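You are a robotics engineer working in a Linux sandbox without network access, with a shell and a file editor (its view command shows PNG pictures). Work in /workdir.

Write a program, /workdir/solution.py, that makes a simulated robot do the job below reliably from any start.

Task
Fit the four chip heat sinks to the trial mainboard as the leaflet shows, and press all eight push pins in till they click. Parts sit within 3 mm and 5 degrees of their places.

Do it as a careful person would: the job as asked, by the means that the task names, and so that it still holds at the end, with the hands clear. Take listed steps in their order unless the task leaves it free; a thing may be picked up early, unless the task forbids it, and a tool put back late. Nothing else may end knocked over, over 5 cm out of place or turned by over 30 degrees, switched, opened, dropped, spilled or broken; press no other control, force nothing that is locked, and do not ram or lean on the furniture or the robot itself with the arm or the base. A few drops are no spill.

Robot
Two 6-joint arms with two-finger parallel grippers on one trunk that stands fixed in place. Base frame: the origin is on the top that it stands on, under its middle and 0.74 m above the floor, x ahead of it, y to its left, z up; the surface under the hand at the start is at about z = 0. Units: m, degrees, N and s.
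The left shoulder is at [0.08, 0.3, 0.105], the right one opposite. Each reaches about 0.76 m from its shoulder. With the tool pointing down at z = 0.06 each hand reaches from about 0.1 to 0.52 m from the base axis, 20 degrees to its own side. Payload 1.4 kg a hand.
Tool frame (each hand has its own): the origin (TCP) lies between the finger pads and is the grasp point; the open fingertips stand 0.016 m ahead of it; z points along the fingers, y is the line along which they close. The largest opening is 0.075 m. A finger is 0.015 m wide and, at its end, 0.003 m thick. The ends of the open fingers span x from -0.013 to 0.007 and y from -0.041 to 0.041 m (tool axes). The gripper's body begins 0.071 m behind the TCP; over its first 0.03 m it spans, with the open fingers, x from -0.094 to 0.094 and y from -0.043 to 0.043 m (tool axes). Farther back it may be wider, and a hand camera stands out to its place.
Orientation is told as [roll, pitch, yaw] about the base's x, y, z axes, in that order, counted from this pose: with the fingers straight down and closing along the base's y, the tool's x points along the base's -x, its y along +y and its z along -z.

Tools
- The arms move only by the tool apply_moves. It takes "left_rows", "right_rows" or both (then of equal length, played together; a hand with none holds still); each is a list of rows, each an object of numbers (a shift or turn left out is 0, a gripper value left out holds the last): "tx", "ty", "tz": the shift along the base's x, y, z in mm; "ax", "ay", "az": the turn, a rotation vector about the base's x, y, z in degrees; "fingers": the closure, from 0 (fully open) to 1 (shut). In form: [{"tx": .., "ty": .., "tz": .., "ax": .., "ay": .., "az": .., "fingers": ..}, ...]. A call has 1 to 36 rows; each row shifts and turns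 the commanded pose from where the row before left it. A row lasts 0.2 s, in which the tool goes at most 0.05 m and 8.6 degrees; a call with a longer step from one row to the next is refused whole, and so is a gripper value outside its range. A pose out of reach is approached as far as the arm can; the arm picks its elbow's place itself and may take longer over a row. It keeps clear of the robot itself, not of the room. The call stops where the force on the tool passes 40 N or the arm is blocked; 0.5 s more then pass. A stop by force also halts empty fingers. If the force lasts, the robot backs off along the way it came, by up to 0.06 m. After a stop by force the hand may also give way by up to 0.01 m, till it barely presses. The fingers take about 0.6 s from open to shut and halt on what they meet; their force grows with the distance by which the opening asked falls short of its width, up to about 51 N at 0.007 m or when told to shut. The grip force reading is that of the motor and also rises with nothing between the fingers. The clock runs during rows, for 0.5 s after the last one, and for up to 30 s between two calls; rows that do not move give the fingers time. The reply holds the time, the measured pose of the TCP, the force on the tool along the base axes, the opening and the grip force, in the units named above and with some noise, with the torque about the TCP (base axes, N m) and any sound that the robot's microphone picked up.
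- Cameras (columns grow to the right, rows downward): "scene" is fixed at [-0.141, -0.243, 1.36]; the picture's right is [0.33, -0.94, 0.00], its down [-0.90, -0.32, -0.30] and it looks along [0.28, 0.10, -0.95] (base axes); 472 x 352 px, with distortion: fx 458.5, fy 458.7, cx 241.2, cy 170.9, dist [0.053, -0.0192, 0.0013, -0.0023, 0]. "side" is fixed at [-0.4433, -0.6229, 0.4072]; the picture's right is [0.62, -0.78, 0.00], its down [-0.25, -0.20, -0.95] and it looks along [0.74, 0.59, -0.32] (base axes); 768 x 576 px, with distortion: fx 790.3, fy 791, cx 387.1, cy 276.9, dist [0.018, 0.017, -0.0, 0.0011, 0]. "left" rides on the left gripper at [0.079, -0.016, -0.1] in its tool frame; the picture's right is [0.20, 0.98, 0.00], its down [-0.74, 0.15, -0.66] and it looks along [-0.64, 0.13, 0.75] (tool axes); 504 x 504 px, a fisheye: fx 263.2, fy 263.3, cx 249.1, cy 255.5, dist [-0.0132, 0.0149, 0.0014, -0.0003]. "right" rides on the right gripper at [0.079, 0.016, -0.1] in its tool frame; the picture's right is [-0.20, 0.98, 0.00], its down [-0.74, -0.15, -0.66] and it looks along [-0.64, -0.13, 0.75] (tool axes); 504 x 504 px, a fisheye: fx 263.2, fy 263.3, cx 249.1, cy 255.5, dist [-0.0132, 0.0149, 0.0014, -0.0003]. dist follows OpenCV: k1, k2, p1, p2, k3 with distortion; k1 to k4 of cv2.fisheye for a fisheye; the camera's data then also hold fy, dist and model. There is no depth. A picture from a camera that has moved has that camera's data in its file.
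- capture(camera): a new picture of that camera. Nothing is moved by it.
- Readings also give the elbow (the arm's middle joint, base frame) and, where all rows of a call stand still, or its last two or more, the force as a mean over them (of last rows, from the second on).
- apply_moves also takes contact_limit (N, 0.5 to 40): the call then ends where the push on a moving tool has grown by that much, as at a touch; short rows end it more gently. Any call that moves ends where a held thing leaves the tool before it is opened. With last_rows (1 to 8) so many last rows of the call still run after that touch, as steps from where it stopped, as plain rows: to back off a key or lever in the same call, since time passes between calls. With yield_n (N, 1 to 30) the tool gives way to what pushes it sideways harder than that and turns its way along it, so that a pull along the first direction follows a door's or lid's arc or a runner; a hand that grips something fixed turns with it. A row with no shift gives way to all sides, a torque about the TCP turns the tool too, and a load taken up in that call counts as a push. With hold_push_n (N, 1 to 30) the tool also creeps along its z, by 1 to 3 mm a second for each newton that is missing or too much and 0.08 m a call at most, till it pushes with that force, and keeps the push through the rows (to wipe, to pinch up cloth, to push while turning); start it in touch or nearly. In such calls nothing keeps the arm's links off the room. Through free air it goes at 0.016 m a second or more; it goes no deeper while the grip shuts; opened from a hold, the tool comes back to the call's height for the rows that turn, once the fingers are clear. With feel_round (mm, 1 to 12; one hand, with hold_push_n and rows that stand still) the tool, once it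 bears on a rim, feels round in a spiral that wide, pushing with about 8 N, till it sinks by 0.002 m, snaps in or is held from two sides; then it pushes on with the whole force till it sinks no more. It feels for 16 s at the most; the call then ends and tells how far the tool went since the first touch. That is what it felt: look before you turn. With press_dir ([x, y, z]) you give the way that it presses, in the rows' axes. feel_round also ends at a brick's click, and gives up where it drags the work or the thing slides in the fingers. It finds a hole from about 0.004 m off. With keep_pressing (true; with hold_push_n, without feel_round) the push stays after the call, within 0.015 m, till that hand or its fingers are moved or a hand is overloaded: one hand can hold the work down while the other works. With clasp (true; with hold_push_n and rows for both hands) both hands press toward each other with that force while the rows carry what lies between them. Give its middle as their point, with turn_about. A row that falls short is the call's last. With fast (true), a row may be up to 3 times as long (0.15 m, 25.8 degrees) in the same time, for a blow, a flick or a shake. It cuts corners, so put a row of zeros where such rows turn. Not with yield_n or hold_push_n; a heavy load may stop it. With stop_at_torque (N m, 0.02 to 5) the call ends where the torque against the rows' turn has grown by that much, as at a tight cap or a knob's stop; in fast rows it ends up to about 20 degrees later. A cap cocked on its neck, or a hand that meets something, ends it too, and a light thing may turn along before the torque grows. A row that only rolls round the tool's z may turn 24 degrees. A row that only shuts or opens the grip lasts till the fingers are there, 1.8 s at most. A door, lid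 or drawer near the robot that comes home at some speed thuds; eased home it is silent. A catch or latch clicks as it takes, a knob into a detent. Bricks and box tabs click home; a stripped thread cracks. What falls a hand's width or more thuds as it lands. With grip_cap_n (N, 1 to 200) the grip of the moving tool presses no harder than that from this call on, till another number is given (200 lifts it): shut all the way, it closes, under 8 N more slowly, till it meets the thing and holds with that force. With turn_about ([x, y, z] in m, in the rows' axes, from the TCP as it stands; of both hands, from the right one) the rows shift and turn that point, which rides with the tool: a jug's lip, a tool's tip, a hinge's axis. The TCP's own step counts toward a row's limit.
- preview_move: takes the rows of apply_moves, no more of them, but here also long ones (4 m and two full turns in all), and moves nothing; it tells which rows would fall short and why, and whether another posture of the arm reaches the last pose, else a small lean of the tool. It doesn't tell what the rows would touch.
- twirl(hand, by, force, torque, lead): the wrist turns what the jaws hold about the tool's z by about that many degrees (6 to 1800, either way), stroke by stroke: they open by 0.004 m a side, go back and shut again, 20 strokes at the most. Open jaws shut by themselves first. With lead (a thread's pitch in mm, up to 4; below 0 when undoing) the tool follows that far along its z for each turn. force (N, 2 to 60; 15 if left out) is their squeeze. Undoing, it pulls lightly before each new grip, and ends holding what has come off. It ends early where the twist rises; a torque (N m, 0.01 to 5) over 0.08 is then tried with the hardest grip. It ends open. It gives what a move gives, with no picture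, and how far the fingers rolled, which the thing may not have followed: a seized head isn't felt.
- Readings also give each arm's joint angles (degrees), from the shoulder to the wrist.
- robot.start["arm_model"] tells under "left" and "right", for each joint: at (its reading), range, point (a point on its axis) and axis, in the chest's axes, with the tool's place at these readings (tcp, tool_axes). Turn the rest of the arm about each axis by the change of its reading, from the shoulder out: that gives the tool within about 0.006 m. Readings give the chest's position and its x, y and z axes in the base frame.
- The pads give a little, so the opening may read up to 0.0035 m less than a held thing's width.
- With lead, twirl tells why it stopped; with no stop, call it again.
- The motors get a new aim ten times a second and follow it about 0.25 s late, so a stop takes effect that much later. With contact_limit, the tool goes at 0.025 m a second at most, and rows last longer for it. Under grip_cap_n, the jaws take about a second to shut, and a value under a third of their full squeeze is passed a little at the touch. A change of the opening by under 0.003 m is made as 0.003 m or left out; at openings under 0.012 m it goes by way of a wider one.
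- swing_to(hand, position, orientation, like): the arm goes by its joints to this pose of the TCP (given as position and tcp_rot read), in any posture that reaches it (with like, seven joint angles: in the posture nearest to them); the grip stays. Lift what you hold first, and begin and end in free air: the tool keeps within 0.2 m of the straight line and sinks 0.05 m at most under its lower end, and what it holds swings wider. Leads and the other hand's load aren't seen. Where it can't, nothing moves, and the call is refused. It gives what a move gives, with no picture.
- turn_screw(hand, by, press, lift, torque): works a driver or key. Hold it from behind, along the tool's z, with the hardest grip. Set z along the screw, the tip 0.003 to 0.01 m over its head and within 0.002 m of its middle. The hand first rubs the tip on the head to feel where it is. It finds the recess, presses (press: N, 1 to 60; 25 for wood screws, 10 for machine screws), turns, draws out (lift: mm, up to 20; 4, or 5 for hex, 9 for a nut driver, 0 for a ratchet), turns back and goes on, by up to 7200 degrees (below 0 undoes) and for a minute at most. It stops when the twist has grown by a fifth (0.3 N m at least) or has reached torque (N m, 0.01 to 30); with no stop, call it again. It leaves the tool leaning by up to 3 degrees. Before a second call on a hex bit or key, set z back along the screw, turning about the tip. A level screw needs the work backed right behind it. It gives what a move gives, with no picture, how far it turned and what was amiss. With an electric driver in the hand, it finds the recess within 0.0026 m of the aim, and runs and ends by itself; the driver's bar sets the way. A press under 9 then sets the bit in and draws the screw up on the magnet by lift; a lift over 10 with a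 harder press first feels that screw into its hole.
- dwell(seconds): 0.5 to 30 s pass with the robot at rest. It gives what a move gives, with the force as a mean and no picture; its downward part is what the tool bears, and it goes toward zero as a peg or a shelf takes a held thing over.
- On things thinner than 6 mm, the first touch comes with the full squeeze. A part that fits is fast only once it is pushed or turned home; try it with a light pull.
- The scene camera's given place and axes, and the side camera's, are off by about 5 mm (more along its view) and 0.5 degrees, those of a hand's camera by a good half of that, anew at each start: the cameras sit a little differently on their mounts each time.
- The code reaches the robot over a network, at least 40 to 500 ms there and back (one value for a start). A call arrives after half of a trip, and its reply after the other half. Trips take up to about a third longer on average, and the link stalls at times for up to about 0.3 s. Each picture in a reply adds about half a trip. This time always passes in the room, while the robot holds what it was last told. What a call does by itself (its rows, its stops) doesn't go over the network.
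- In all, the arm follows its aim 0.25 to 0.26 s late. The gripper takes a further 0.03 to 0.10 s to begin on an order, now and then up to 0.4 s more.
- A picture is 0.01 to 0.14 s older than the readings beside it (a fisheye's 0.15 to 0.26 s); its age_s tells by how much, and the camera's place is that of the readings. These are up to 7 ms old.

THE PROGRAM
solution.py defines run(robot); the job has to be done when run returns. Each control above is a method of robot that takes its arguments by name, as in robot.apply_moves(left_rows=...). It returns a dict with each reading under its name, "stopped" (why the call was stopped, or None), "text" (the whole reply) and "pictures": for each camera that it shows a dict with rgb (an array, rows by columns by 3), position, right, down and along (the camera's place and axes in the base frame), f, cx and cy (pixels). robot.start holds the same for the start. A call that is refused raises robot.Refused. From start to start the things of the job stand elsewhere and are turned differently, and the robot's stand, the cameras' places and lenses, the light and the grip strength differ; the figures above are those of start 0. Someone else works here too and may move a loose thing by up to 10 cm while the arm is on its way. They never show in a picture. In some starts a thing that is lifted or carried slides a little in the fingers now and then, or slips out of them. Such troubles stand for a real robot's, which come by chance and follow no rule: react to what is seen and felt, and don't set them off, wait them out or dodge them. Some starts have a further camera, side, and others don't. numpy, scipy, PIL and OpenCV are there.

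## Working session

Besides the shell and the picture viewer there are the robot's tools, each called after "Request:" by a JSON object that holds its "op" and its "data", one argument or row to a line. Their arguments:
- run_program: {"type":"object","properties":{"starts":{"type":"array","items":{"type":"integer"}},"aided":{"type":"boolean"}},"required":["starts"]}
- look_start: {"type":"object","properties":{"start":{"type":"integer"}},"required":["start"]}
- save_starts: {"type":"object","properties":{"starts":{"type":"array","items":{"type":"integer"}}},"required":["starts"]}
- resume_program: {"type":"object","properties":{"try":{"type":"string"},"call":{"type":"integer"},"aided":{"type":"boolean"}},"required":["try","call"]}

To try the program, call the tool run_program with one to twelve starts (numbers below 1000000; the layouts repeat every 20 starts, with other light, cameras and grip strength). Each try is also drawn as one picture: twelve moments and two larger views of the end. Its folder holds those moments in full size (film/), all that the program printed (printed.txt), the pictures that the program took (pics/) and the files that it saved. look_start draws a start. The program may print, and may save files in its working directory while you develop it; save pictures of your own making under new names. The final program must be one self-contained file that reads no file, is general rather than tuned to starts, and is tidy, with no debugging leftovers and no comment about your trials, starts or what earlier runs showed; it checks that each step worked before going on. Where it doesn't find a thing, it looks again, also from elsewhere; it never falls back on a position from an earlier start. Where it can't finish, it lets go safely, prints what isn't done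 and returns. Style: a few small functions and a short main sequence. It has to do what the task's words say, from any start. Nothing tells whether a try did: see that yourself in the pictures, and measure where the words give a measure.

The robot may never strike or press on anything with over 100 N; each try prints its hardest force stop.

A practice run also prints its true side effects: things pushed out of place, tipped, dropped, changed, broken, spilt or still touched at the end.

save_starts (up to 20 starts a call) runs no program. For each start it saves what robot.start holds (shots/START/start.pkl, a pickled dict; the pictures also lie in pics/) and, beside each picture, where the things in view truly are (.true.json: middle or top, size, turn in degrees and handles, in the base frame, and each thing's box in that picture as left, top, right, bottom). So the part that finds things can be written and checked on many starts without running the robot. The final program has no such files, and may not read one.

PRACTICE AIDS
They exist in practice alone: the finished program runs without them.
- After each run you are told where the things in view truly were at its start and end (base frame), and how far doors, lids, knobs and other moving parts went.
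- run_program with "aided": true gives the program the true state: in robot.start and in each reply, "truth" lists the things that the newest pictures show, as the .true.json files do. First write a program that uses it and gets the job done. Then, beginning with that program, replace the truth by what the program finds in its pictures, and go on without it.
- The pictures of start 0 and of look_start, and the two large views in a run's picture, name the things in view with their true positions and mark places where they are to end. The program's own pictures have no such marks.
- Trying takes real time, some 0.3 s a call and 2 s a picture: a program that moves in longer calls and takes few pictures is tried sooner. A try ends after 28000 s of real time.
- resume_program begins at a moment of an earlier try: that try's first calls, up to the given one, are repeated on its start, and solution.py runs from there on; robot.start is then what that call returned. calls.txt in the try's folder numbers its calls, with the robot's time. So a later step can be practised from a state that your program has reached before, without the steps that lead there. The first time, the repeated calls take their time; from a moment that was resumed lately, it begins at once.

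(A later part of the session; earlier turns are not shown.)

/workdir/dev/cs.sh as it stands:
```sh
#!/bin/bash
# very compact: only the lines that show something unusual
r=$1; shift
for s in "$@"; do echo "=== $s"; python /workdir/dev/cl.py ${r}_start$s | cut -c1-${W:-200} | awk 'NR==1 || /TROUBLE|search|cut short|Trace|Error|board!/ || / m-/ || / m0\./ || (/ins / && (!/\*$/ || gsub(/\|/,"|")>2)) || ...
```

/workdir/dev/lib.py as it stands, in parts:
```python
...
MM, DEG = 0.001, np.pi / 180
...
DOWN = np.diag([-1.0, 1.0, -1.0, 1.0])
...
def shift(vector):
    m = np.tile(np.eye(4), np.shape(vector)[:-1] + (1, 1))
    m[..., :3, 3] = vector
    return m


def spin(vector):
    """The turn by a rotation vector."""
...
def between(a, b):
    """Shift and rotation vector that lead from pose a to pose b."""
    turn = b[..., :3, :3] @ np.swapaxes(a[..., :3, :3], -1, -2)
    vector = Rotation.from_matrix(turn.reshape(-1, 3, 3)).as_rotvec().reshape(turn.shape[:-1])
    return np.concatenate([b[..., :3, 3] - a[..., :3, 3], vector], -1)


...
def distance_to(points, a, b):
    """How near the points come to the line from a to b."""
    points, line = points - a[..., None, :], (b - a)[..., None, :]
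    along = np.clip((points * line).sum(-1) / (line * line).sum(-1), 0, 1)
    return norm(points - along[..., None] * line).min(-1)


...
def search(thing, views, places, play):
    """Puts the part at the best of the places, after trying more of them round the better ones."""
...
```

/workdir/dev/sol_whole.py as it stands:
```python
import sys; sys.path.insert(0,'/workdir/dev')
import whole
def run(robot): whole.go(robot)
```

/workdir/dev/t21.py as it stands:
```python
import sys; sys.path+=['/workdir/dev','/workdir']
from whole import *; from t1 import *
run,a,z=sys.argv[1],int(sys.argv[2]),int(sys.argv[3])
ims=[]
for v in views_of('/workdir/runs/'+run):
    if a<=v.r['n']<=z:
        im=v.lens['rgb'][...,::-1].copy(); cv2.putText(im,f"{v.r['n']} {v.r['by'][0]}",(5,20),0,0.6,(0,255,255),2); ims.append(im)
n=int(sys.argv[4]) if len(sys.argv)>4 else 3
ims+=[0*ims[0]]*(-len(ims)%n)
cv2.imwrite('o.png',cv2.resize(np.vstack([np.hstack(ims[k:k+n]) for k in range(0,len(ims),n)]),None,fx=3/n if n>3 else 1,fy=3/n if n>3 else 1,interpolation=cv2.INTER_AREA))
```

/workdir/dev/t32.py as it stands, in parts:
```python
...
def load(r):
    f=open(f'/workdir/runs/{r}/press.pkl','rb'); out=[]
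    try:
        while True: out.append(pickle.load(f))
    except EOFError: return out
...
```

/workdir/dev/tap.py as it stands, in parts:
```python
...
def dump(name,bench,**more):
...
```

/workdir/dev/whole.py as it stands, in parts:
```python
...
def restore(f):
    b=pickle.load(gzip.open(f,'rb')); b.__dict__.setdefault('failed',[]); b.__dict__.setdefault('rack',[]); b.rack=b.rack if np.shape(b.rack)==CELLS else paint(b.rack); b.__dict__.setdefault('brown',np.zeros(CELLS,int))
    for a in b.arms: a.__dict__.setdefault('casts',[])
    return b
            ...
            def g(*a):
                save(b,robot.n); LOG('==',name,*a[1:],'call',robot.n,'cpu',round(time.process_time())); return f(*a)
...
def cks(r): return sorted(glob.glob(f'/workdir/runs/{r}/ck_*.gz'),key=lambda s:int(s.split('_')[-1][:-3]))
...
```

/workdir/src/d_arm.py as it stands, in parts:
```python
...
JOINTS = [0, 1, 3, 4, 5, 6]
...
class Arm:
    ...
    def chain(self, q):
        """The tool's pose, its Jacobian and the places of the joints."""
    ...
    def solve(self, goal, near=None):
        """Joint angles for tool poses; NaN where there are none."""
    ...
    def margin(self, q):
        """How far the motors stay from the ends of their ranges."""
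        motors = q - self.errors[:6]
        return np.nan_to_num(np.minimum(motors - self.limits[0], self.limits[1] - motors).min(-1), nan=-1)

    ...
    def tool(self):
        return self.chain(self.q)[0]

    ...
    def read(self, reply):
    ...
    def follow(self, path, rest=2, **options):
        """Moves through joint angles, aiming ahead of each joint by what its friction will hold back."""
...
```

View /workdir/runs/066_start66/film.png

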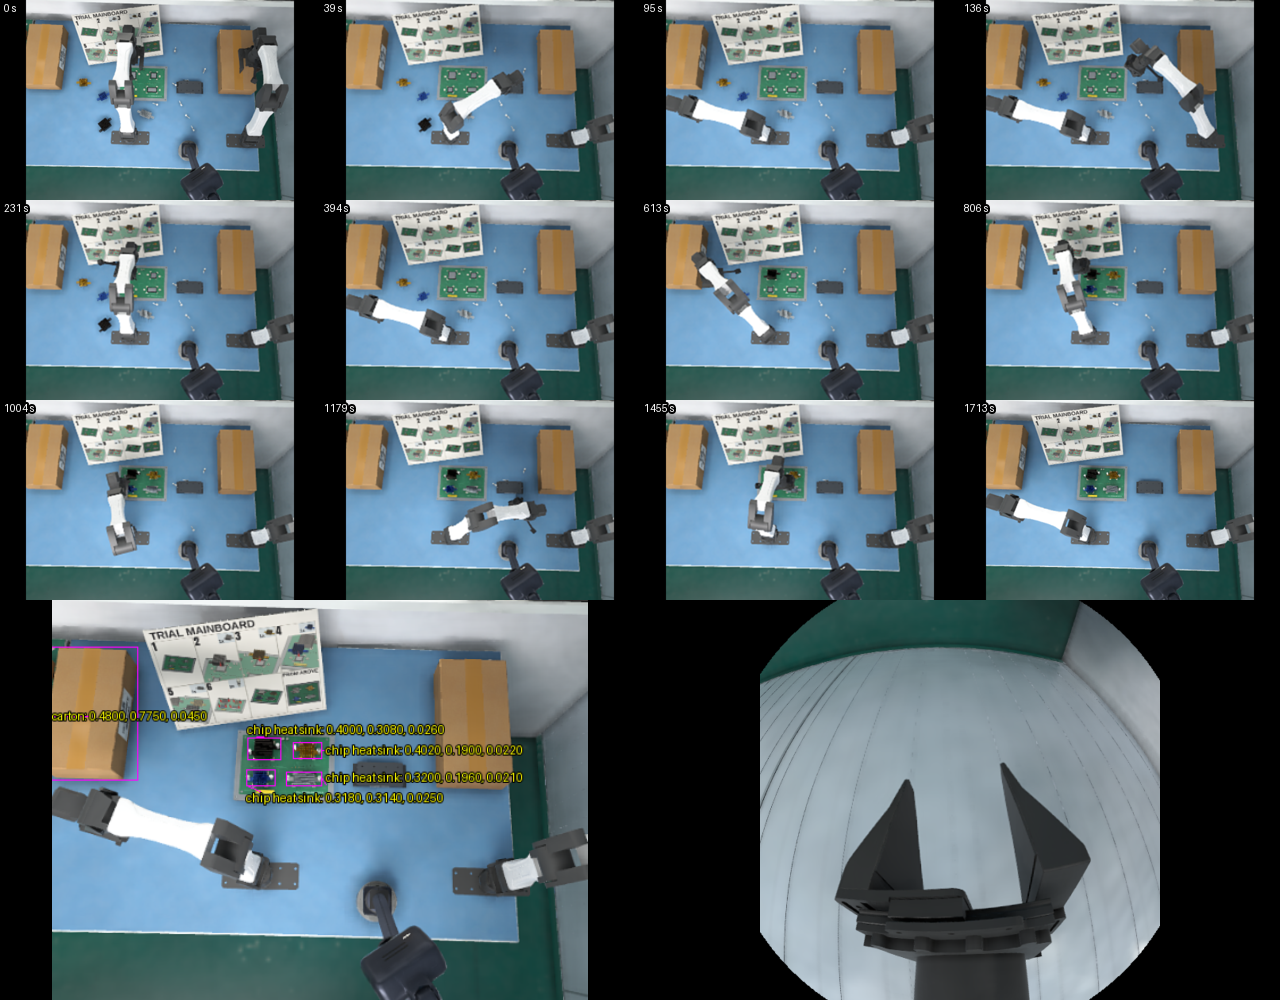

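```bash
cd /workdir && cp solution.py dev/final_v1.py && cp dev/sol_whole.py solution.py
```

```text
(no output)
```

Request:
{"op": "run_program", "data": {
  "starts": [66,69],
  "aided": true
}}

```text
start 66: the program ran to its end; ended at 1518 s after 843 calls; force stops 1, the hardest at 44 N; side effects: none; picture: runs/067_start66/film.png
truly, at the start (base frame, m): chip heat sink middle [0.123, 0.435, 0.013], turned 131.0 degrees; chip heat sink middle [0.353, 0.571, 0.009], turned -85.0 degrees; chip heat sink middle [0.277, 0.459, 0.012], turned 117.0 degrees; chip heat sink middle [0.185, 0.226, 0.008], turned -111.0 degrees; push pin middle [0.117, -0.025, 0.004], turned 28.0 degrees; push pin middle [0.179, 0.001, 0.004], turned 158.0 degrees; push pin middle [0.563, 0.073, 0.004], turned -10.0 degrees; push pin middle [0.244, 0.176, 0.004], turned -23.0 degrees; push pin middle [0.439, -0.09, 0.004], turned 158.0 degrees; push pin middle [0.357, 0.075, 0.005], turned 41.0 degrees; push pin middle [0.252, 0.04, 0.004], turned 26.0 degrees; push pin middle [0.381, 0.013, 0.004], turned 80.0 degrees; carton middle [0.48, -0.255, 0.045], turned 0.0 degrees; trial mainboard leaflet middle [0.587, 0.364, 0.133], turned -80.0 degrees; carton middle [0.607, -0.35, 0.51], turned -90.0 degrees
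truly, at the end (base frame, m): chip heat sink middle [0.4, 0.308, 0.026], turned 90.0 degrees; chip heat sink middle [0.402, 0.19, 0.022], turned -90.0 degrees; chip heat sink middle [0.318, 0.314, 0.025], turned 90.0 degrees; chip heat sink middle [0.32, 0.196, 0.021], turned 90.0 degrees; push pin middle [0.32, 0.283, 0.021], turned 74.0 degrees; push pin middle [0.409, 0.27, 0.021], turned -104.0 degrees; push pin middle [0.398, 0.157, 0.021], turned -127.0 degrees; push pin middle [0.316, 0.345, 0.024], turned 38.0 degrees; push pin middle [0.406, 0.223, 0.021], turned 45.0 degrees; push pin middle [0.32, 0.238, 0.021], turned 60.0 degrees; push pin middle [0.391, 0.346, 0.021], turned -75.0 degrees; push pin middle [0.32, 0.154, 0.021], turned -166.0 degrees; carton middle [0.48, 0.775, 0.045], turned 0.0 degrees
2 troubles; All four sinks are seated and all eight pins have clicked.

start 69: the program ran to its end; ended at 2053 s after 964 calls; force stops 0; side effects: none; picture: runs/067_start69/film.png
truly, at the start (base frame, m): chip heat sink middle [0.439, 0.178, 0.013], turned -44.0 degrees; chip heat sink middle [0.212, 0.334, 0.009], turned 43.0 degrees; chip heat sink middle [0.565, 0.359, 0.012], turned 135.0 degrees; chip heat sink middle [0.317, 0.216, 0.008], turned 34.0 degrees; push pin middle [0.481, -0.092, 0.004], turned -17.0 degrees; push pin middle [0.183, -0.328, 0.004], turned 96.0 degrees; push pin middle [0.259, -0.142, 0.004], turned 33.0 degrees; push pin middle [0.444, -0.214, 0.004], turned 142.0 degrees; push pin middle [0.213, -0.276, 0.004], turned -97.0 degrees; push pin middle [0.256, -0.397, 0.004], turned 125.0 degrees; push pin middle [0.302, -0.158, 0.004], turned -54.0 degrees; push pin middle [0.436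, -0.142, 0.007], turned -58.0 degrees; carton middle [0.48, -0.505, 0.045], turned 0.0 degrees; carton middle [0.48, 0.525, 0.045], turned 0.0 degrees; trial mainboard leaflet middle [0.62, -0.06, 0.133], turned -93.0 degrees
truly, at the end (base frame, m): chip heat sink middle [0.4, 0.058, 0.026], turned -89.0 degrees; chip heat sink middle [0.402, -0.06, 0.022], turned -90.0 degrees; chip heat sink middle [0.318, 0.064, 0.025], turned 90.0 degrees; chip heat sink middle [0.32, -0.054, 0.021], turned -90.0 degrees; push pin middle [0.406, -0.027, 0.021], turned 151.0 degrees; push pin middle [0.32, 0.033, 0.021], turned -106.0 degrees; push pin middle [0.316, 0.095, 0.021], turned 157.0 degrees; push pin middle [0.32, -0.012, 0.021], turned 106.0 degrees; push pin middle [0.391, 0.096, 0.021], turned -165.0 degrees; push pin middle [0.32, -0.096, 0.021], turned -128.0 degrees; push pin middle [0.398, -0.093, 0.021], turned -98.0 degrees; push pin middle [0.409, 0.02, 0.021], turned -157.0 degrees; carton middle [0.48, 0.525, 0.045], turned 0.0 degrees; carton middle [0.48, -0.505, 0.045], turned 0.0 degrees; carton middle [0.48, 0.755, 0.045], turned 0.0 degrees
2 troubles; All four sinks are seated and all eight pins have clicked.
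```

```bash
cd /workdir && dev/cs.sh 067 66 69; grep -n "stopped in\|stopped by" runs/067_start66/tap.txt | cut -c1-330 | head; grep -n -B3 -A22 "^insert.*-44\. *95" runs/067_start66/log.txt | cut -c1-170
```

```text
=== 66
 rms0.57/10 rms0.62/20 rack0.54 Fpi:0.92 Fpi:0.88 Fpi:0.88 Fpi:0.87 Fpi:0.86 Fpi:0.83 Fpi:0.81
cut short
TROUBLE the left arm was stopped on its way
  ins m2.6 @-40,33 e115 |10.4 |11.0 |6.6 4.5 3.1/13N -0.6/16N*
TROUBLE the fingers do not get down round the pin part
search ['pin'] [0.35 0.07 0.01] Fpi:0.94
 pick pin l #693 m-2.8 @377,4,6 s0.94/0.73 d3.7,-1.8,2.8 d3.6,-1.8,2.3 d3.5,-1.9,2.3 h30:5.4,13.2 SET m3.3 @205,35 d-1.2,0.7,2.2 d-1.4,0.3,2.1 d-1.3,-0.1,2.0
picks: 18 sinks: 4 inserts: 8
=== 69
 A29 rms1.04/10 rms0.97/20 rack0.52 Fpi:0.94 Fpi:0.92 Fpi:0.92 Fpi:0.91 Fpi:0.91 Fpi:0.93 Fpi:0.79 Fpi:0.84 Fbl:0.55 Fgo:0.77 Fbl:0.53 Fsi:0.47
  ins m2.6 @49,20 e91 board!0.42 |6.3 3.5 2.2/14N -0.2/17N -1.8/20N -5.9/22N ih1.00(0.1,-0.0,-0°) P34°(-0.3,10.1)
  ins m2.6 @49,20 e91 board!0.44 |6.3 3.3 1.8/14N -0.4/17N -1.8/20N -6.6/22N ih1.00(-0.8,-0.5,4°) P37°(-1.1,9.6)
  ins m2.6 @49,20 e94 board!0.32 |6.1 3.6 1.9/13N 0.3/18N -2.5/20N -5.8/24N ih1.00(0.0,-0.2,2°) P39°(-1.1,9.3)
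  ins m2.4 @49,20 e96 board!0.31 |6.5 3.6 1.9/14N -0.2/18N -3.0/20N -7.1/22N
TROUBLE the pin does not go in
search ['pin'] [ 0.21 -0.04 0.01] Fpi:0.87
  ins m2.6 @-44,95 e119 |10.7 |10.5 |6.5 4.0 2.4/14N 0.8/17N -3.3/18N*
  ins m2.6 @-40,33 e91 |10.2 |10.5 |6.5 3.9 -1.0/12N*
  ins m3.3 @46,-27 e88 |6.2 4.4 2.6/13N 2.1/17N -0.3/21N -5.3/24N ih1.00(-1.3,-0.5,5°) P37°(-0.7,9.8)
  ins m3.3 @46,-27 e62 board!0.38 |6.2 4.8 3.5/13N 3.0/17N 0.8/21N -1.9/23N A83 ih1.00(-0.2,-0.1,2°) P40°(-0.9,9.7)
  ins m3.3 @46,-27 e63 board!0.35 |6.7~4 4.7/11N 3.4/14N 2.6/17N -1.1/21N*
TROUBLE the pin part is no longer where it was
search ['pin'] [ 0.31 -0.15 0.01] Fpi:0.78
picks: 18 sinks: 4 inserts: 14
450:450 apply_moves {'left_rows': 27} stopped in row 8 (left hand): the force on the tool passed its limit at 44 N (the readings are from after the stop); the commanded pose is now the measured one [0.2945, 0.3477, 0.0382] [2.3, -2.3, 0.7] 0.0165 0.1 ['stops so far: 1, the hardest at 44 N', 'stopped in row 8 (left hand): the for
135-anchor True [-1.1   0.    1.1  -0.29 -0.07 -0.1 ]
136-  in hand 1.0 [ 1.06  0.01  1.52  0.    3.86 -0.  ]
137-  pin 0 33.865 [-1.07  0.01  9.55]
138:insert 2.6 [-44.  95.] [-15.11 -23.25 137.7   34.38  77.68 -19.02]
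139-anchor True [-0.7  -0.5  -1.6  -0.21  0.52  0.14]
140-  board 0.772 [-0.48  0.21 -0.39 -0.13 -0.03 -0.08]
141-  lined True [-0.3  -0.22 13.72]
142-  press [-0.02 -0.12  7.23] [0.2, 0.0, 5.9] 0 [ 0.16 -0.27 -0.01]
143-  press [-1.05 -0.32  4.98] [0.2, -0.6, 10.2] 0 [0.07 0.05 0.01]
144-  press [-2.61  0.25  3.27] [0.9, 0.7, 14.4] 0 [ 0.03  0.55 -0.03]
145-  press [-3.92 -0.21 -0.84] [0.9, 1.0, 10.8] 1 [-0.1   0.83  0.05]
146-== fit_pin call 443 cpu 99
147-  barred 3.639
148-pick pin left 60 3.456 [104.13 -28.23   5.14]
149-cut short
150-TROUBLE the left arm was stopped on its way
151-== stand_back call 450 cpu 105
152-anchor False [ 0.7   9.1   6.3   1.59  4.06 -0.69]
153-== clear_board call 453 cpu 105
154-== fit_sink black call 453 cpu 105
155-== fit_sink gold call 453 cpu 105
156-== fit_sink blue call 453 cpu 105
157-== fit_sink silver call 453 cpu 106
158-== fit_pin call 453 cpu 106
159-pick pin left 102 3.639 [104.13 -28.23   5.14]
160-anchor True [-0.3   1.4  -2.3   0.09  0.05 -0.09]
```

```bash
cd /workdir && sed -n '430,453p' runs/067_start66/tap.txt | cut -c1-260 | grep -v preview; python - <<'E'
import sys; sys.path+=['/workdir/dev','/workdir']
from whole import *
b=restore('/workdir/runs/067_start66/ck_443.gz'); a=b.arms[0]
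print(a.q/DEG,a.limits/DEG,a.errors[:6]/DEG,a.tool[:3,3],a.margin(a.q)/DEG)
E
```

```text
430 apply_moves {'left_rows': 3} None [0.3098, 0.3466, 0.052] [-1.2, 0.3, 0.5] 0.0086 53.7 []
431 apply_moves {'left_rows': 3} None [0.3102, 0.3468, 0.0539] [0.3, 1.5, -0.3] 0.0086 53.8 []
432 apply_moves {'left_rows': 3} None [0.3095, 0.3474, 0.0537] [-1.3, 0.0, -1.1] 0.0086 53.8 []
433 apply_moves {'left_rows': 3} None [0.3095, 0.3477, 0.0537] [-0.7, -0.2, -1.2] 0.0086 53.9 []
434 apply_moves {'left_rows': 3} None [0.3099, 0.3482, 0.0542] [-0.4, -0.7, -1.4] 0.0086 54.4 []
435 apply_moves {'left_rows': 3} None [0.3096, 0.3477, 0.0523] [-2.0, -0.3, -0.7] 0.0086 54.1 []
436 apply_moves {'left_rows': 3} None [0.3107, 0.3473, 0.0487] [-3.5, 0.4, 1.4] 0.0086 54.5 []
437 apply_moves {'left_rows': 3, 'contact_limit': 25} None [0.3091, 0.3478, 0.0459] [0.2, 0.0, 5.9] 0.0086 53.9 []
438 apply_moves {'left_rows': 3, 'contact_limit': 25} None [0.3081, 0.348, 0.0434] [0.2, -0.6, 10.2] 0.0086 54.0 []
439 apply_moves {'left_rows': 3, 'contact_limit': 25} None [0.3068, 0.3483, 0.0418] [0.9, 0.7, 14.4] 0.0086 54.1 []
440 apply_moves {'left_rows': 3, 'contact_limit': 25} None [0.3058, 0.347, 0.0376] [0.9, 1.0, 10.8] 0.0086 53.4 ["left hand out of reach, approached as far as the arm can: row 1 (row 1: the arm would meet the robot's body; short by 0.013 m and 3.0 degrees)", '
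441 apply_moves {'left_rows': 2} None [0.3058, 0.3469, 0.0373] [0.8, 0.2, 12.8] 0.0086 54.3 []
442 apply_moves {'left_rows': 2, 'grip_cap_n': 200} None [0.2923, 0.3471, 0.0264] [-0.2, 0.6, 8.3] 0.0133 0.2 []
443 apply_moves {'left_rows': 9} None [0.2923, 0.3471, 0.0264] [0.0, 0.2, 7.9] 0.0133 0.0 ["left hand out of reach, approached as far as the arm can: row 1 (row 1: the arm would meet the robot's body; short by 0.011 m and 3.0 degrees)"]
445 apply_moves {'left_rows': 2, 'grip_cap_n': 200} None [0.2922, 0.3502, 0.0266] [1.6, 0.8, 6.9] 0.0202 0.1 []
449 apply_moves {'left_rows': 2, 'grip_cap_n': 200} None [0.2922, 0.3502, 0.0266] [1.5, 0.9, 8.1] 0.0202 0.0 []
450 apply_moves {'left_rows': 27} stopped in row 8 (left hand): the force on the tool passed its limit at 44 N (the readings are from after the stop); the commanded pose is now the measured one [0.2945, 0.3477, 0.0382] [2.3, -2.3, 0.7] 0.0165 0.1 ['stops so fa
451 apply_moves {'left_rows': 9} None [0.2934, 0.3417, 0.0832] [0.0, 0.2, -0.9] 0.0165 0.0 ['stops so far: 1, the hardest at 44 N']
452 apply_moves {'left_rows': 19} None [0.1321, 0.5737, 0.19] [-0.2, -2.5, -2.9] 0.0165 0.1 ['stops so far: 1, the hardest at 44 N']
453 swing_to {'hand': 'left', 'position': [0.13351086439039322, 0.5833381970605201, 0.1967520954047921], 'orientation': [1.5096336092915394, -16.925380549697167, 76.76792332065816], 'like': [-77.1, -1.8, 0.0, 90.8, 74.2, 87.3, 1.7]} None [0.1313, -0.5796, 0.20
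[-15.46 -20.02 145.84  27.27  78.52 -19.37] [[-148.  -88.    2.  -88.    2. -118.]
 [ 173.  118.  175.   88.  178.  118.]] [-0.77 -0.32 -0.28 -0.19 -2.52 -2.53] [0.29 0.35 0.03] 28.873388342915163
```

```bash
cd /workdir && grep -h -o "apply_moves.*out of reach.*" runs/0[4-6]*_start*/tap.txt | sed -E "s/apply_moves \{'[a-z]*_rows': [0-9]*(, 'contact_limit': [0-9]*)?.*out of reach[^(]*\(row [0-9]*: ([^;]*);.*/\1 \2/" | sort | uniq -c; grep -l "contact_limit.*out of reach" runs/0[4-6]*_start*/tap.txt; grep -h "^insert" runs/0[56]*_start*/log.txt | python -c "
import sys,re,numpy as np
e=[float(re.findall(r'\[(.*?)\]',l)[1].split()[2]) for l in sys.stdin]; print(np.histogram(e,[0,50,60,70,80,90,100,110,120,125,130,135,140,150])[0])"; grep -n "A29\|anchor" runs/067_start69/log.txt | awk -F'[][]' '{split($2,a," "); if (a[1]^2+a[2]^2+a[3]^2>100) print}'
```

```text
      2  the arm can't take that pose from this posture
     14  the arm would meet the robot's body
      4 , 'contact_limit': 25 the arm would meet the robot's body
runs/042_start26/tap.txt
runs/052_start46/tap.txt
runs/067_start66/tap.txt
[16  8 30 17 34 41 29 30  9 12  7  4  0]
1:anchor False [25.7  -9.6   8.8  -0.52 -1.22 -0.49]
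245:anchor True [-46.3   -8.3  -68.2   -8.69  11.48   2.09]
```

```bash
cd /workdir && grep -n "can't take that pose" runs/0[4-6]*_start*/tap.txt | grep apply_moves | cut -c1-400;  sed -n '236,246p' runs/067_start69/log.txt | cut -c1-150; head -3 runs/067_start69/tap.txt | cut -c1-400;  grep -n "contact_limit.*out of reach" runs/042_start26/tap.txt runs/052_start46/tap.txt | cut -c1-300
```

```text
runs/042_start27/tap.txt:676:676 apply_moves {'right_rows': 36} None [0.222, -0.3801, 0.5651] [-0.2, -0.9, -2.1] 0.0146 0.0 ["right hand out of reach, approached as far as the arm can: row 22 (row 22: the arm can't take that pose from this posture; short by 0.005 m and 1.0 degrees)"]
runs/067_start69/tap.txt:27:27 apply_moves {'left_rows': 2, 'grip_cap_n': 200} None [0.485, 0.0734, 0.1373] [-4.7, 0.5, -2.2] 0.075 0.0 ["left hand out of reach, approached as far as the arm can: row 1 (row 1: the arm can't take that pose from this posture; short by 0.0 m and 9.0 degrees)"]
insert 3.3 [ 46. -27.] [ 47.08  41.81  62.08  78.22 126.62  92.43]
  board 0.375 [ 0.06  0.49  0.09  0.03  0.06 -0.05]
  lined True [ 0.11  0.33 14.08]
  press [-0.2   0.22  6.24] [2.4, 2.9, 7.4] 0 [-0.19  0.27  0.16]
  press [-1.02  0.43  4.76] [0.5, -0.1, 10.0] 0 [0.15 0.26 0.08]
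  press [-1.61  0.38  3.55] [-0.8, -1.9, 13.1] 0 [ 0.35  0.23 -0.23]
  press [-1.88  0.41  2.99] [-0.9, -0.5, 17.2] 0 [0.21 0.46 0.13]
  press [-3.39 -0.45  0.85] [1.6, 0.7, 21.4] 0 [ 0.06  0.61 -0.04]
  press [-4.02 -0.73 -1.93] [0.1, 0.5, 23.0] 0 [-0.15  0.91 -0.05]
anchor True [-46.3   -8.3  -68.2   -8.69  11.48   2.09]
  in hand 1.0 [-0.22  0.06 -0.08  0.29  2.45 -0.23]
1 apply_moves {'left_rows': 11} None [0.3297, 0.4136, 0.2006] [1.3, -0.4, 0.6] 0.075 0.1 []
2 swing_to {'hand': 'left', 'position': [0.3281341167582621, 0.414389985564537, 0.20153599983217513], 'orientation': [0.5118138586335367, -18.76464097437554, 22.437386255504993], 'like': [-22.6, -0.4, 0.0, 87.2, 75.0, 90.3, -0.6]} None [0.3958, -0.2954, 0.1245] [0.2, 0.2, 0.8] 0.075 0.0 []
3 apply_moves {'right_rows': 11} None [0.3299, -0.4129, 0.2006] [2.4, -0.3, 1.5] 0.075 0.1 []
runs/042_start26/tap.txt:160:160 apply_moves {'left_rows': 5, 'contact_limit': 25} None [0.1194, 0.4378, 0.03] [0.7, -0.2, 1.9] 0.0644 0.0 ["left hand out of reach, approached as far as the arm can: row 1 (row 1: the arm would meet the robot's body; short by 0.003 m and 1.0 degrees)"]
runs/042_start26/tap.txt:355:355 apply_moves {'left_rows': 9, 'contact_limit': 25} None [0.1178, 0.4333, 0.0375] [-0.9, -0.9, 0.6] 0.0644 0.1 ["left hand out of reach, approached as far as the arm can: row 7 (row 7: the arm would meet the robot's body; short by 0.003 m and 0.0 degrees)"]
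runs/052_start46/tap.txt:173:173 apply_moves {'left_rows': 6, 'contact_limit': 25} None [0.1146, 0.438, 0.0331] [-1.1, 0.3, 0.7] 0.0641 0.1 ["left hand out of reach, approached as far as the arm can: row 4 (row 4: the arm would meet the robot's body; short by 0.003 m and 0.0 degrees)"]
```

```bash
cd /workdir && grep -n "^==" runs/067_start69/log.txt | awk -F: '$1>215 && $1<260' ; sed -n '22,30p' runs/067_start69/tap.txt | cut -c1-330; python - <<'E'
import re
L=open('/workdir/runs/067_start69/tap.txt').read().split('\n')
idx=[i for i,l in enumerate(L) if "'contact_limit': 25" in l and re.search(r'\[0\.1, 0\.5, 23\.0\]',l)]
for l in L[idx[0]-1:idx[0]+8]: print(l[:420])
E
```

```text
217:== fit_pin call 677 cpu 128
256:== fit_pin call 756 cpu 135
22 capture {'camera': 'left'} None None None None None 
23 apply_moves {'left_rows': 2, 'grip_cap_n': 200} None [0.2789, 0.0258, 0.1009] [-0.8, 2.3, -1.4] 0.0146 0.0 []
24 apply_moves {'left_rows': 23} None [0.4823, 0.0747, 0.1364] [-7.4, 0.9, -4.2] 0.0146 0.1 []
25 swing_to {'hand': 'left', 'position': [0.45686884153954554, 0.08224659559323161, 0.13418097319980862], 'orientation': [-27.647620895593217, 11.51191661909894, 14.509216654434393], 'like': [15.8, 46.4, 0.0, 43.7, 77.0, 61.2, 34.4]} None [0.1355, -0.5826, 0.201] [-1.0, 1.9, -0.9] 0.075 0.0 []
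26 capture {'camera': 'left'} None None None None None 
27 apply_moves {'left_rows': 2, 'grip_cap_n': 200} None [0.485, 0.0734, 0.1373] [-4.7, 0.5, -2.2] 0.075 0.0 ["left hand out of reach, approached as far as the arm can: row 1 (row 1: the arm can't take that pose from this posture; short by 0.0 m and 9.0 degrees)"]
28 apply_moves {'left_rows': 15} None [0.336, 0.0232, 0.1057] [2.3, -1.8, -0.3] 0.075 0.1 []
29 swing_to {'hand': 'left', 'position': [0.363994944154, 0.014718855600724112, 0.11210858060283717], 'orientation': [-5.084614052990683, -21.240145861060274, -35.60717259817634], 'like': [43.2, 16.3, 0.0, 90.4, 52.3, 87.6, 7.7]} None [0.1356, -0.5828, 0.2013] [0.0, 2.1, -1.3] 0.075 0.1 []
30 capture {'camera': 'left'} None None None None None 
738 apply_moves {'right_rows': 3, 'contact_limit': 25} None [0.3985, -0.0264, 0.0398] [1.6, 0.7, 21.4] 0.0083 55.0 []
739 apply_moves {'right_rows': 3, 'contact_limit': 25} None [0.3984, -0.0271, 0.0369] [0.1, 0.5, 23.0] 0.0083 54.7 []
740 apply_moves {'right_rows': 7} None [0.4429, -0.0175, 0.1348] [-1.8, -2.5, -1.2] 0.0083 55.1 []
741 apply_moves {'right_rows': 18} None [0.1273, 0.1133, 0.151] [-0.1, 3.6, 1.0] 0.0083 55.5 []
742 swing_to {'hand': 'right', 'position': [0.07817684356472805, 0.10352346419754108, 0.07607227116467513], 'orientation': [0.3024228600130735, -20.876241956398527, -9.408259050376362], 'like': [87.9, 25.2, 0.0, 68.9, 79.4, 122.3, 99.9]} None [0.081, 0.105, 0.0828] [0.6, -0.6, 0.5] 0.0083 55.0 []
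743 capture {'camera': 'right'} None None None None None 
744 apply_moves {'right_rows': 19} None [0.4039, -0.0277, 0.0706] [-1.7, -2.4, -1.0] 0.0083 54.8 []
745 swing_to {'hand': 'right', 'position': [0.405177274368165, -0.030312916044612878, 0.0667365002481793], 'orientation': [-4.820797788115795, -39.525723059797485, -40.6364293725844], 'like': [47.6, 41.6, 0.0, 62.5, 79.8, 129.0, 91.5]} None [0.4039, -0.0275, 0.0705] [-3.0, -3.9, 0.1] 0.0083 55.1 []
746 apply_moves {'right_rows': 4} None [0.4017, -0.0259, 0.0522] [0.5, 0.0, 1.3] 0.0083 54.8 []
```

```bash
cd /workdir && python - <<'E'
import sys; sys.path+=['/workdir/dev','/workdir']
from whole import *
b=restore(cks('067_start69')[0]); a=b.arms[0]; a.errors=0*a.errors
aim=shift([0.45687,0.08225,0.13418])@spin(Rotation.from_euler('xyz',[-27.6476,11.5119,14.5092],degrees=True).as_rotvec())@DOWN
q=np.radians([15.8,46.4,43.7,77,61.2,34.4])
print(a.solve(aim,q)/DEG, a.chain(q)[0][:3,3], between(aim,a.chain(q)[0])/np.repeat([MM,DEG],3))
print(a.chain(q)[2])
E
python dev/t21.py 067_start69 22 30 3; sed -n '15,21p' runs/067_start69/tap.txt | cut -c1-300
```

```text
[15.57 46.82 43.68 84.27 60.65 34.28] [0.48 0.07 0.14] [25.02 -7.67  1.72 -1.55 -7.46 -0.04]
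[[0.06 0.3  0.06]
 [0.08 0.29 0.1 ]
 [0.26 0.24 0.29]
 [0.5  0.18 0.35]
 [0.55 0.16 0.28]
 [0.52 0.15 0.24]]
15 apply_moves {'left_rows': 2, 'grip_cap_n': 200} None [0.4079, 0.1418, 0.0945] [-1.8, 0.0, -0.1] 0.0146 0.1 []
16 apply_moves {'left_rows': 15} None [0.3386, 0.1117, 0.1435] [2.3, -0.9, 1.0] 0.0146 0.1 []
17 swing_to {'hand': 'left', 'position': [0.3382367199069777, 0.1115281587249985, 0.14414463980707], 'orientation': [-30.519054509282924, 9.18319069839399, 65.85065013651226], 'like': [22.0, -13.2, 0.0, 121.4, 41.7, 80.8, 92.7]} None [0.1355, -0.5822, 0.2006] [0.1, 2.3, -1.3] 0.075 0.1 []
18 capture {'camera': 'left'} None None None None None 
19 apply_moves {'left_rows': 2, 'grip_cap_n': 200} None [0.3387, 0.1124, 0.1436] [1.2, 0.1, 1.1] 0.075 0.0 []
20 apply_moves {'left_rows': 15} None [0.2786, 0.0259, 0.1006] [-0.1, 3.3, -1.6] 0.075 0.0 []
21 swing_to {'hand': 'left', 'position': [0.27975028776219196, 0.024192047016188933, 0.10046117137734523], 'orientation': [-12.719669051526076, -18.72256587335596, 49.08044878213907], 'like': [54.3, 7.4, 0.0, 102.2, 61.5, 110.5, 99.4]} None [0.1355, -0.5824, 0.2008] [0.3, 1.5, -1.5] 0.075 0.1 []
```

View /workdir/o.png

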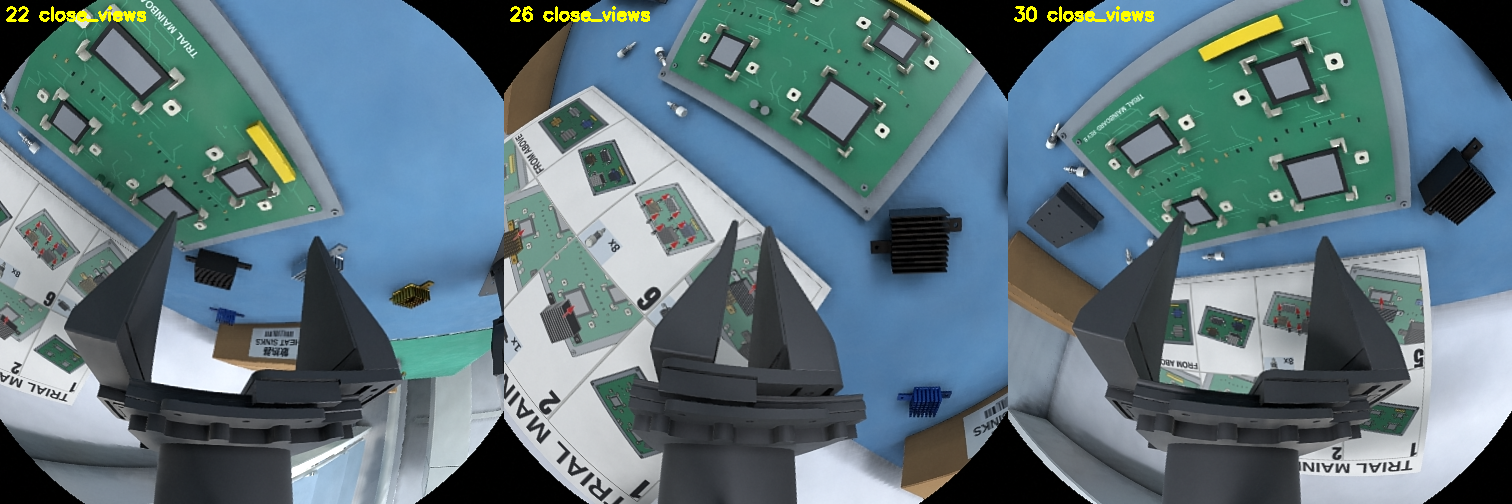

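```bash
cd /workdir && cat > dev/t42.py <<'E'
import sys,re,ast; sys.path+=['/workdir/dev','/workdir']
from whole import *
b=restore(cks('067_start69')[0]); A={a.hand:a for a in b.arms}
for a in b.arms: a.errors=0*a.errors
rows=[]
for f in sorted(glob.glob('/workdir/runs/0[56]*_start*/tap.txt')):
    ks=[(l.split()[0],ast.literal_eval(re.search(r'\{.*?\}',l)[0])) for l in open(f) if ' swing_to ' in l]
    for h,a in A.items():
        k=[x for x in ks if x[1]['hand']==h]
        if not k: continue
        aim=shift(np.array([x[1]['position'] for x in k]))@spin(Rotation.from_euler('xyz',[x[1]['orientation'] for x in k],degrees=True).as_rotvec())@DOWN
        q=np.radians([x[1]['like'] for x in k])[:,JOINTS]; g=a.solve(aim,q); tool,_,p=a.chain(q)
        cam=(tool@a.mount)[:,None,:3,3]
        d=distance_to(cam,p[:,2],p[:,3]); tg,_,pg=a.chain(np.nan_to_num(g)); dg=distance_to((tg@a.mount)[:,None,:3,3],pg[:,2],pg[:,3])
        for i in range(len(k)): rows.append((f.split('/')[3],k[i][0],h,q[i]/DEG,(g[i]-q[i])/DEG,d[i],dg[i]))
print(len(rows))
for r in rows:
    if np.abs(r[4]).max()>2.2: print(*r[:3],r[3].round(),r[4].round(1),round(r[5]*1000),round(r[6]*1000))
print(np.sort([r[5] for r in rows])[:30]*1000)
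pickle.dump(rows,open('/tmp/rows.pkl','wb'))
E
python dev/t42.py | cut -c1-170 | tail -40
```

```text
4404
052_start43 413 right [72. 33. 91. 87. 84. 10.] [ 0.5  1.2  0.7  0.6 -1.1  2.7] 121 121
052_start46 203 left [-74.   1.  84.  78.  93.   3.] [-0.1 -0.4  2.9 -2.3 -0.6 -0.4] 139 143
055_start47 64 right [ 70.  57.  28.  71. 123.  20.] [ 0.3  1.9 -2.5  1.4  0.7 -0.1] 170 168
055_start48 194 left [39. 42. 61. 71. 95. 40.] [ 0.1  1.5 -2.4  0.9 -0.4 -0.7] 177 175
055_start48 978 right [-12.  30.  71.  72.  92.  -5.] [-0.1  1.3 -2.3  1.4 -0.5 -0.5] 150 147
057_start51 72 right [ 63.  52.  25.  78.  91. -19.] [ 0.3  1.4 -2.3  1.3  0.5  0.5] 139 136
057_start53 305 left [ 60.  52.  41.  75.  86. -33.] [ 0.4  1.4 -2.3  1.3 -0.1 -0.4] 154 152
062_start57 146 right [ -6.  52.  34.  80.  81. -20.] [-0.1  1.6 -2.6  1.1  0.4  0.5] 137 134
062_start58 80 right [ 50.  56.  23.  76.  76. -39.] [ 0.5 -0.9  1.7  2.6  0.4 -0.3] 161 157
063_start59 113 left [-2. 54. 28. 79. 77. 17.] [-0.2  1.7 -2.9  1.2  0.3  0.5] 137 136
063_start60 235 right [ 41.  59.  30.  79.  88. -54.] [ 0.2  0.8 -0.2  8.3 -0.5 -0.4] 164 153
067_start66 453 left [-77.  -2.  91.  74.  87.   2.] [ 2.5  2.5 -4.   1.4  4.9  0.4] 145 143
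067_start69 25 left [16. 46. 44. 77. 61. 34.] [-0.2  0.4 -0.   7.3 -0.5 -0.1] 138 130
067_start69 29 left [43. 16. 90. 52. 88.  8.] [-1.8  5.2 -8.3  2.5 -0.6 -2.3] 179 176
067_start69 742 right [ 88.  25.  69.  79. 122. 100.] [  2.1   6.3   5.4  -2.  -11.7   0. ] 207 201
[114.11 114.85 115.27 115.63 115.65 115.69 116.07 116.22 116.54 117.09 117.15 118.13 118.22 118.25 118.8  118.83 119.01 119.11 119.3  119.33 119.8  120.39 120.64 120.75
 120.76 121.21 121.23 121.39 121.87 121.9 ]
```

```bash
cd /workdir && sed -n '231,239p' runs/063_start60/tap.txt | cut -c1-360; python - <<'E'
import pickle,numpy as np
np.set_printoptions(precision=1,suppress=True,linewidth=150)
rows=pickle.load(open('/tmp/rows.pkl','rb'))
sel=[r for r in rows if r[3][3]+r[4][3]>82 and r[3][1]>42]
print(len(sel))
for r in sorted(sel,key=lambda r:-r[3][3]-r[4][3])[:25]: print(r[0],r[1],r[2],r[3],r[4])
E
```

```text
231 preview_move {'right_rows': 15} None None None None None ['every row is in reach']
232 apply_moves {'right_rows': 2, 'grip_cap_n': 200} None [0.1432, -0.5966, 0.2011] [0.4, -0.5, -0.1] 0.02 0.0 []
233 apply_moves {'right_rows': 36} None [0.4684, 0.0069, 0.06] [-8.6, -6.6, -3.8] 0.02 0.1 []
234 apply_moves {'right_rows': 3} None [0.4697, 0.0147, 0.061] [-5.4, -5.7, -4.0] 0.02 0.1 []
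235 swing_to {'hand': 'right', 'position': [0.4420981613653171, -0.005920072587418458, 0.05496222360639362], 'orientation': [-1.2417578728325604, -3.8542172268115094, 95.15592078032822], 'like': [40.8, 59.2, 0.0, 30.1, 78.6, 88.1, -53.6]} None [0.4697, 0.0147, 0.061] [-5.7, -5.8, -3.6] 0.02 0.0 []
236 capture {'camera': 'right'} None None None None None 
237 apply_moves {'right_rows': 7} None [0.4585, 0.0069, 0.0307] [0.5, 0.8, 0.4] 0.02 0.0 []
238 apply_moves {'right_rows': 3} None [0.4629, 0.0097, 0.038] [-5.0, -4.6, -3.1] 0.02 0.1 []
239 apply_moves {'right_rows': 3} None [0.4613, 0.0081, 0.0345] [0.3, 0.7, -0.8] 0.02 0.0 []
24
065_start68 607 right [66.4 46.8 59.9 86.8 89.4  7.6] [ 0.1  0.8 -0.7  0.5  0.3 -0.3]
063_start60 235 right [ 40.8  59.2  30.1  78.6  88.1 -53.6] [ 0.2  0.8 -0.2  8.3 -0.5 -0.4]
063_start61 594 left [  79.8   52.5   43.    85.3   73.9 -105.5] [ 0.1  1.2 -1.2  1.  -0.4 -0.6]
062_start59 576 left [ 90.6  46.5  68.3  85.3 119.4 -56.5] [ 0.3  0.4  0.   0.1  0.5 -0.3]
063_start61 538 left [ 65.5  57.   34.5  85.1  73.6 -89.6] [ 0.2  1.  -0.8 -0.1 -0.3 -0.5]
057_start50 252 left [-4.2 56.6 37.4 84.6 86.5 55.5] [-0.2  0.7 -0.4  0.3 -0.3  0.3]
065_start63 562 right [ 91.6  46.   68.6  83.5 118.9 -52.1] [ 0.1  1.3 -1.8  0.9  1.3 -0. ]
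057_start53 146 right [ 19.2  42.3  64.   83.7 114.8 -73.1] [ 0.3  0.9 -0.9  0.6  0.4 -0.4]
067_start69 25 left [15.8 46.4 43.7 77.  61.2 34.4] [-0.2  0.4 -0.   7.3 -0.5 -0.1]
059_start46 251 left [ 40.   54.9  32.8  84.4 110.5 105.6] [ 0.2  0.4  0.1 -0.2  0.5  0. ]
057_start51 356 right [ 64.2  57.6  29.5  84.2 115.8  73.5] [ 0.2  0.5  0.2 -0.1  0.6  0.4]
063_start60 79 right [ 65.9  50.2  40.2  84.3 110.1 -18.9] [ 0.2  0.2  0.5 -0.3  0.7 -0.5]
063_start59 80 right [ 65.7  48.7  42.9  82.8 110.1 -19. ] [ 0.3  1.8 -2.2  1.1  0.6 -0.3]
062_start59 80 right [ 65.7  49.4  42.1  83.3 110.1 -18.9] [ 0.4  1.  -1.3  0.6  0.5 -0.5]
059_start46 341 left [ 31.3  45.7  45.5  83.3 102.2   1. ] [ 0.3  0.8 -0.5  0.2  0.4 -0.6]
063_start60 198 left [ 54.1  45.9  51.9  83.   58.2 -35.8] [ 0.2  0.6 -0.4  0.3 -0.5 -0.6]
067_start69 33 left [ 56.   44.6  45.7  81.4  90.  -61.7] [ 0.2  1.  -1.2  1.7  0.2 -0.5]
065_start63 21 left [ 55.7  44.9  44.7  82.9  89.6 -61.9] [-0.3  0.5 -0.2  0.2 -0.3 -0.4]
062_start58 49 left [ 55.9  44.4  45.9  82.2  89.8 -61.8] [ 0.3  1.2 -1.4  0.8  0.4  0.3]
063_start61 33 left [ 56.   44.6  45.6  82.1  89.7 -61.7] [ 0.2  1.  -1.1  0.8 -0.4 -0.6]
057_start50 174 left [ 63.2  43.7  53.4  82.6 107.9 -62.6] [ 0.3  0.8 -0.6  0.2  0.5 -0.5]
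062_start58 284 left [59.8 43.7 65.2 82.3 82.  27.5] [-0.1  0.6 -0.5  0.4 -0.3  0.6]
055_start48 1201 right [ 25.8  43.9  66.5  81.6 120.  -39.5] [-0.4  1.3 -1.2  1.   0.5 -0.4]
055_start46 857 right [ 49.3  46.6  51.9  81.7 109.  -67.2] [-0.2  0.9 -1.   0.3  0.5 -0. ]
```

```bash
cd /workdir && cat > solution.py <<'E'
import sys; sys.path.insert(0,'/workdir/dev')
from whole import *
def run(robot):
    b=restore(cks('067_start69')[0]); a=b.arms[0]; a.robot=robot; a.errors=0*a.errors; a.read(robot.start)
    a.aim=shift([0.45687,0.08225,0.13418])@spin(Rotation.from_euler('xyz',[-27.6476,11.5119,14.5092],degrees=True).as_rotvec())@DOWN
    for c in ('scene','side'):
        try: robot.capture(camera=c)
        except Exception: pass
    q0=np.radians([15.57,46.82,43.68,84.27,60.65,34.28])
    for d in ([0,0,0,-14,0,0],[0,0,0,-8,0,0],[0,0,0,-4,0,0],[0,0,0,0,0,0],[0,-8,8,0,0,0],[0,-15,15,0,0,0],[0,-15,15,0,0,-34],[0,0,0,0,0,-34],[20,0,0,0,0,0]):
        a.follow([q0+np.radians(d)]); r=a.reply
        print(d,(a.motors-q0)/DEG-d,r['left_force'],r['left_ft_torque'],'reach' in r['text'])
E
```

```text
(no output)
```

Request:
{"op": "resume_program", "data": {
  "try": "067_start69",
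  "call": 25,
  "aided": true
}}

```text
start 69: the program ran to its end; ended at 68 s after 11 calls; force stops 0; side effects: none; picture: runs/068_start69/film.png
truly, at the start (base frame, m): chip heat sink middle [0.439, 0.178, 0.013], turned -44.0 degrees; chip heat sink middle [0.212, 0.334, 0.009], turned 43.0 degrees; chip heat sink middle [0.565, 0.359, 0.012], turned 135.0 degrees; chip heat sink middle [0.317, 0.216, 0.008], turned 34.0 degrees; push pin middle [0.481, -0.092, 0.004], turned -17.0 degrees; push pin middle [0.183, -0.328, 0.004], turned 96.0 degrees; push pin middle [0.259, -0.142, 0.004], turned 33.0 degrees; push pin middle [0.444, -0.214, 0.004], turned 142.0 degrees; push pin middle [0.213, -0.276, 0.004], turned -97.0 degrees; push pin middle [0.256, -0.397, 0.004], turned 125.0 degrees; push pin middle [0.302, -0.158, 0.004], turned -54.0 degrees; push pin middle [0.436, -0.142, 0.007], turned -58.0 degrees; carton middle [0.48, -0.505, 0.045], turned 0.0 degrees; carton middle [0.48, 0.525, 0.045], turned 0.0 degrees; trial mainboard leaflet middle [0.62, -0.06, 0.133], turned -93.0 degrees
truly, at the end (base frame, m): chip heat sink middle [0.439, 0.178, 0.013], turned -44.0 degrees; chip heat sink middle [0.212, 0.334, 0.009], turned 43.0 degrees; chip heat sink middle [0.565, 0.359, 0.012], turned 135.0 degrees; chip heat sink middle [0.317, 0.216, 0.008], turned 34.0 degrees; push pin middle [0.481, -0.092, 0.004], turned -17.0 degrees; push pin middle [0.183, -0.328, 0.004], turned 96.0 degrees; push pin middle [0.259, -0.142, 0.004], turned 33.0 degrees; push pin middle [0.444, -0.214, 0.004], turned 142.0 degrees; push pin middle [0.213, -0.276, 0.004], turned -97.0 degrees; push pin middle [0.256, -0.397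, 0.004], turned 125.0 degrees; push pin middle [0.302, -0.158, 0.004], turned -54.0 degrees; push pin middle [0.436, -0.142, 0.007], turned -58.0 degrees; trial mainboard leaflet middle [0.62, -0.06, 0.133], turned -93.0 degrees; carton middle [0.48, -0.505, 0.045], turned 0.0 degrees
[0, 0, 0, -14, 0, 0] [-0.08 -0.51 -1.21 -0.21 -0.06 -0.16] [2.5, -0.6, -0.3] [0.04, 0.03, -0.01] False
[0, 0, 0, -8, 0, 0] [-0.15 -0.3  -0.2  -0.39 -0.36  0.06] [4.3, -0.5, 1.3] [0.0, -0.07, -0.04] False
[0, 0, 0, -4, 0, 0] [-0.12 -0.71 -1.52 -3.56 -0.07 -0.1 ] [-5.3, 0.1, -3.8] [-0.13, -0.36, 0.01] False
[0, 0, 0, 0, 0, 0] [-0.09 -0.46  0.26 -7.28 -0.14  0.21] [-5.4, -0.2, -4.9] [-0.17, -0.68, -0.02] False
[0, -8, 8, 0, 0, 0] [-0.14 -0.45 -0.94 -4.7  -0.09 -0.17] [6.4, -2.8, 0.8] [-0.09, -0.43, 0.02] False
[0, -15, 15, 0, 0, 0] [-0.04 -0.14 -1.42 -3.49 -0.13 -0.  ] [2.9, -0.9, 0.3] [-0.13, -0.37, 0.01] False
[0, -15, 15, 0, 0, -34] [-0.06 -0.41 -0.18 -3.45 -0.1   0.07] [2.9, -0.6, 1.1] [-0.1, -0.33, 0.08] False
[0, 0, 0, 0, 0, -34] [-0.14 -1.24  1.11 -7.22 -0.12 -0.14] [-10.5, 2.3, -5.5] [-0.13, -0.61, 0.03] False
[20, 0, 0, 0, 0, 0] [ 0.27 -0.26 -1.52 -6.89 -0.   -0.18] [-7.7, 3.4, -3.9] [-0.39, -0.57, -0.03] False
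```

```bash
cd /workdir && python - <<'E'
import sys; sys.path+=['/workdir/dev','/workdir']
from whole import *
for f in sorted(glob.glob('/workdir/runs/06[2357]_start*')):
    c=cks(f.split('/')[-1])
    if c:
        b=restore(c[0]); print(f[-11:],*[a.errors[:6]/DEG for a in b.arms])
E
ls runs/068_start69/pics
```

```text
062_start55 [ 0.3   0.3  -0.44  1.13  1.74 -0.31] [ 0.42  0.6  -0.65  2.    1.36 -4.68]
062_start57 [-0.22  0.2  -0.48  2.15  0.42  1.44] [ 0.08  0.27 -0.39  0.61 -0.51  0.98]
062_start58 [ 0.04  0.04 -0.76  1.55 -0.24  1.65] [-0.24  0.45 -0.84  5.2  -0.05  2.82]
062_start59 [ 0.05 -0.17 -0.38 -1.38  0.08  2.  ] [-0.28  0.13  0.16 -2.23 -0.01  1.82]
063_start59 [ 0.07 -0.12 -0.44 -1.48  0.07  2.03] [-0.27  0.14  0.09 -2.23  0.01  1.84]
063_start60 [ 0.6   0.25 -0.71 -0.85  1.89 -1.2 ] [ 0.32 -0.08 -1.01  4.08  1.83 -1.27]
063_start61 [-0.43  0.36 -0.23  1.26 -0.14  1.32] [ 0.32  0.12 -0.43 -3.71 -1.5  -1.47]
063_start62 [ 0.34  0.38 -0.58  2.74  2.5  -0.15] [ 0.75  0.54 -0.91 -1.26  1.44 -0.04]
065_start63 [-0.33  0.28 -0.6   2.4  -0.72 -2.93] [-0.08  0.6  -0.84  1.16 -1.3  -2.12]
065_start64 [-0.82 -0.12 -0.68  3.6  -2.16 -0.33] [-0.54  0.05 -0.08 -0.34 -2.35  1.11]
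065_start65 [ 0.66 -0.3  -0.63 -2.88  0.8  -4.15] [ 0.47  0.33 -0.72  0.13  2.71 -0.71]
065_start68 [ 0.08 -0.12 -0.59 -1.05  0.97 -0.92] [-0.11 -0.3  -0.87  1.48 -1.3  -1.94]
067_start66 [-0.77 -0.32 -0.28 -0.19 -2.52 -2.53] [-0.32  0.22  0.03 -0.8  -1.55 -1.81]
067_start69 [-0.16  0.57 -0.79  6.58 -0.13  0.58] [ 0.18 -0.25 -0.68 -1.74  0.19  1.9 ]
034_scene.json
034_scene.png
035_side.json
035_side.png
```

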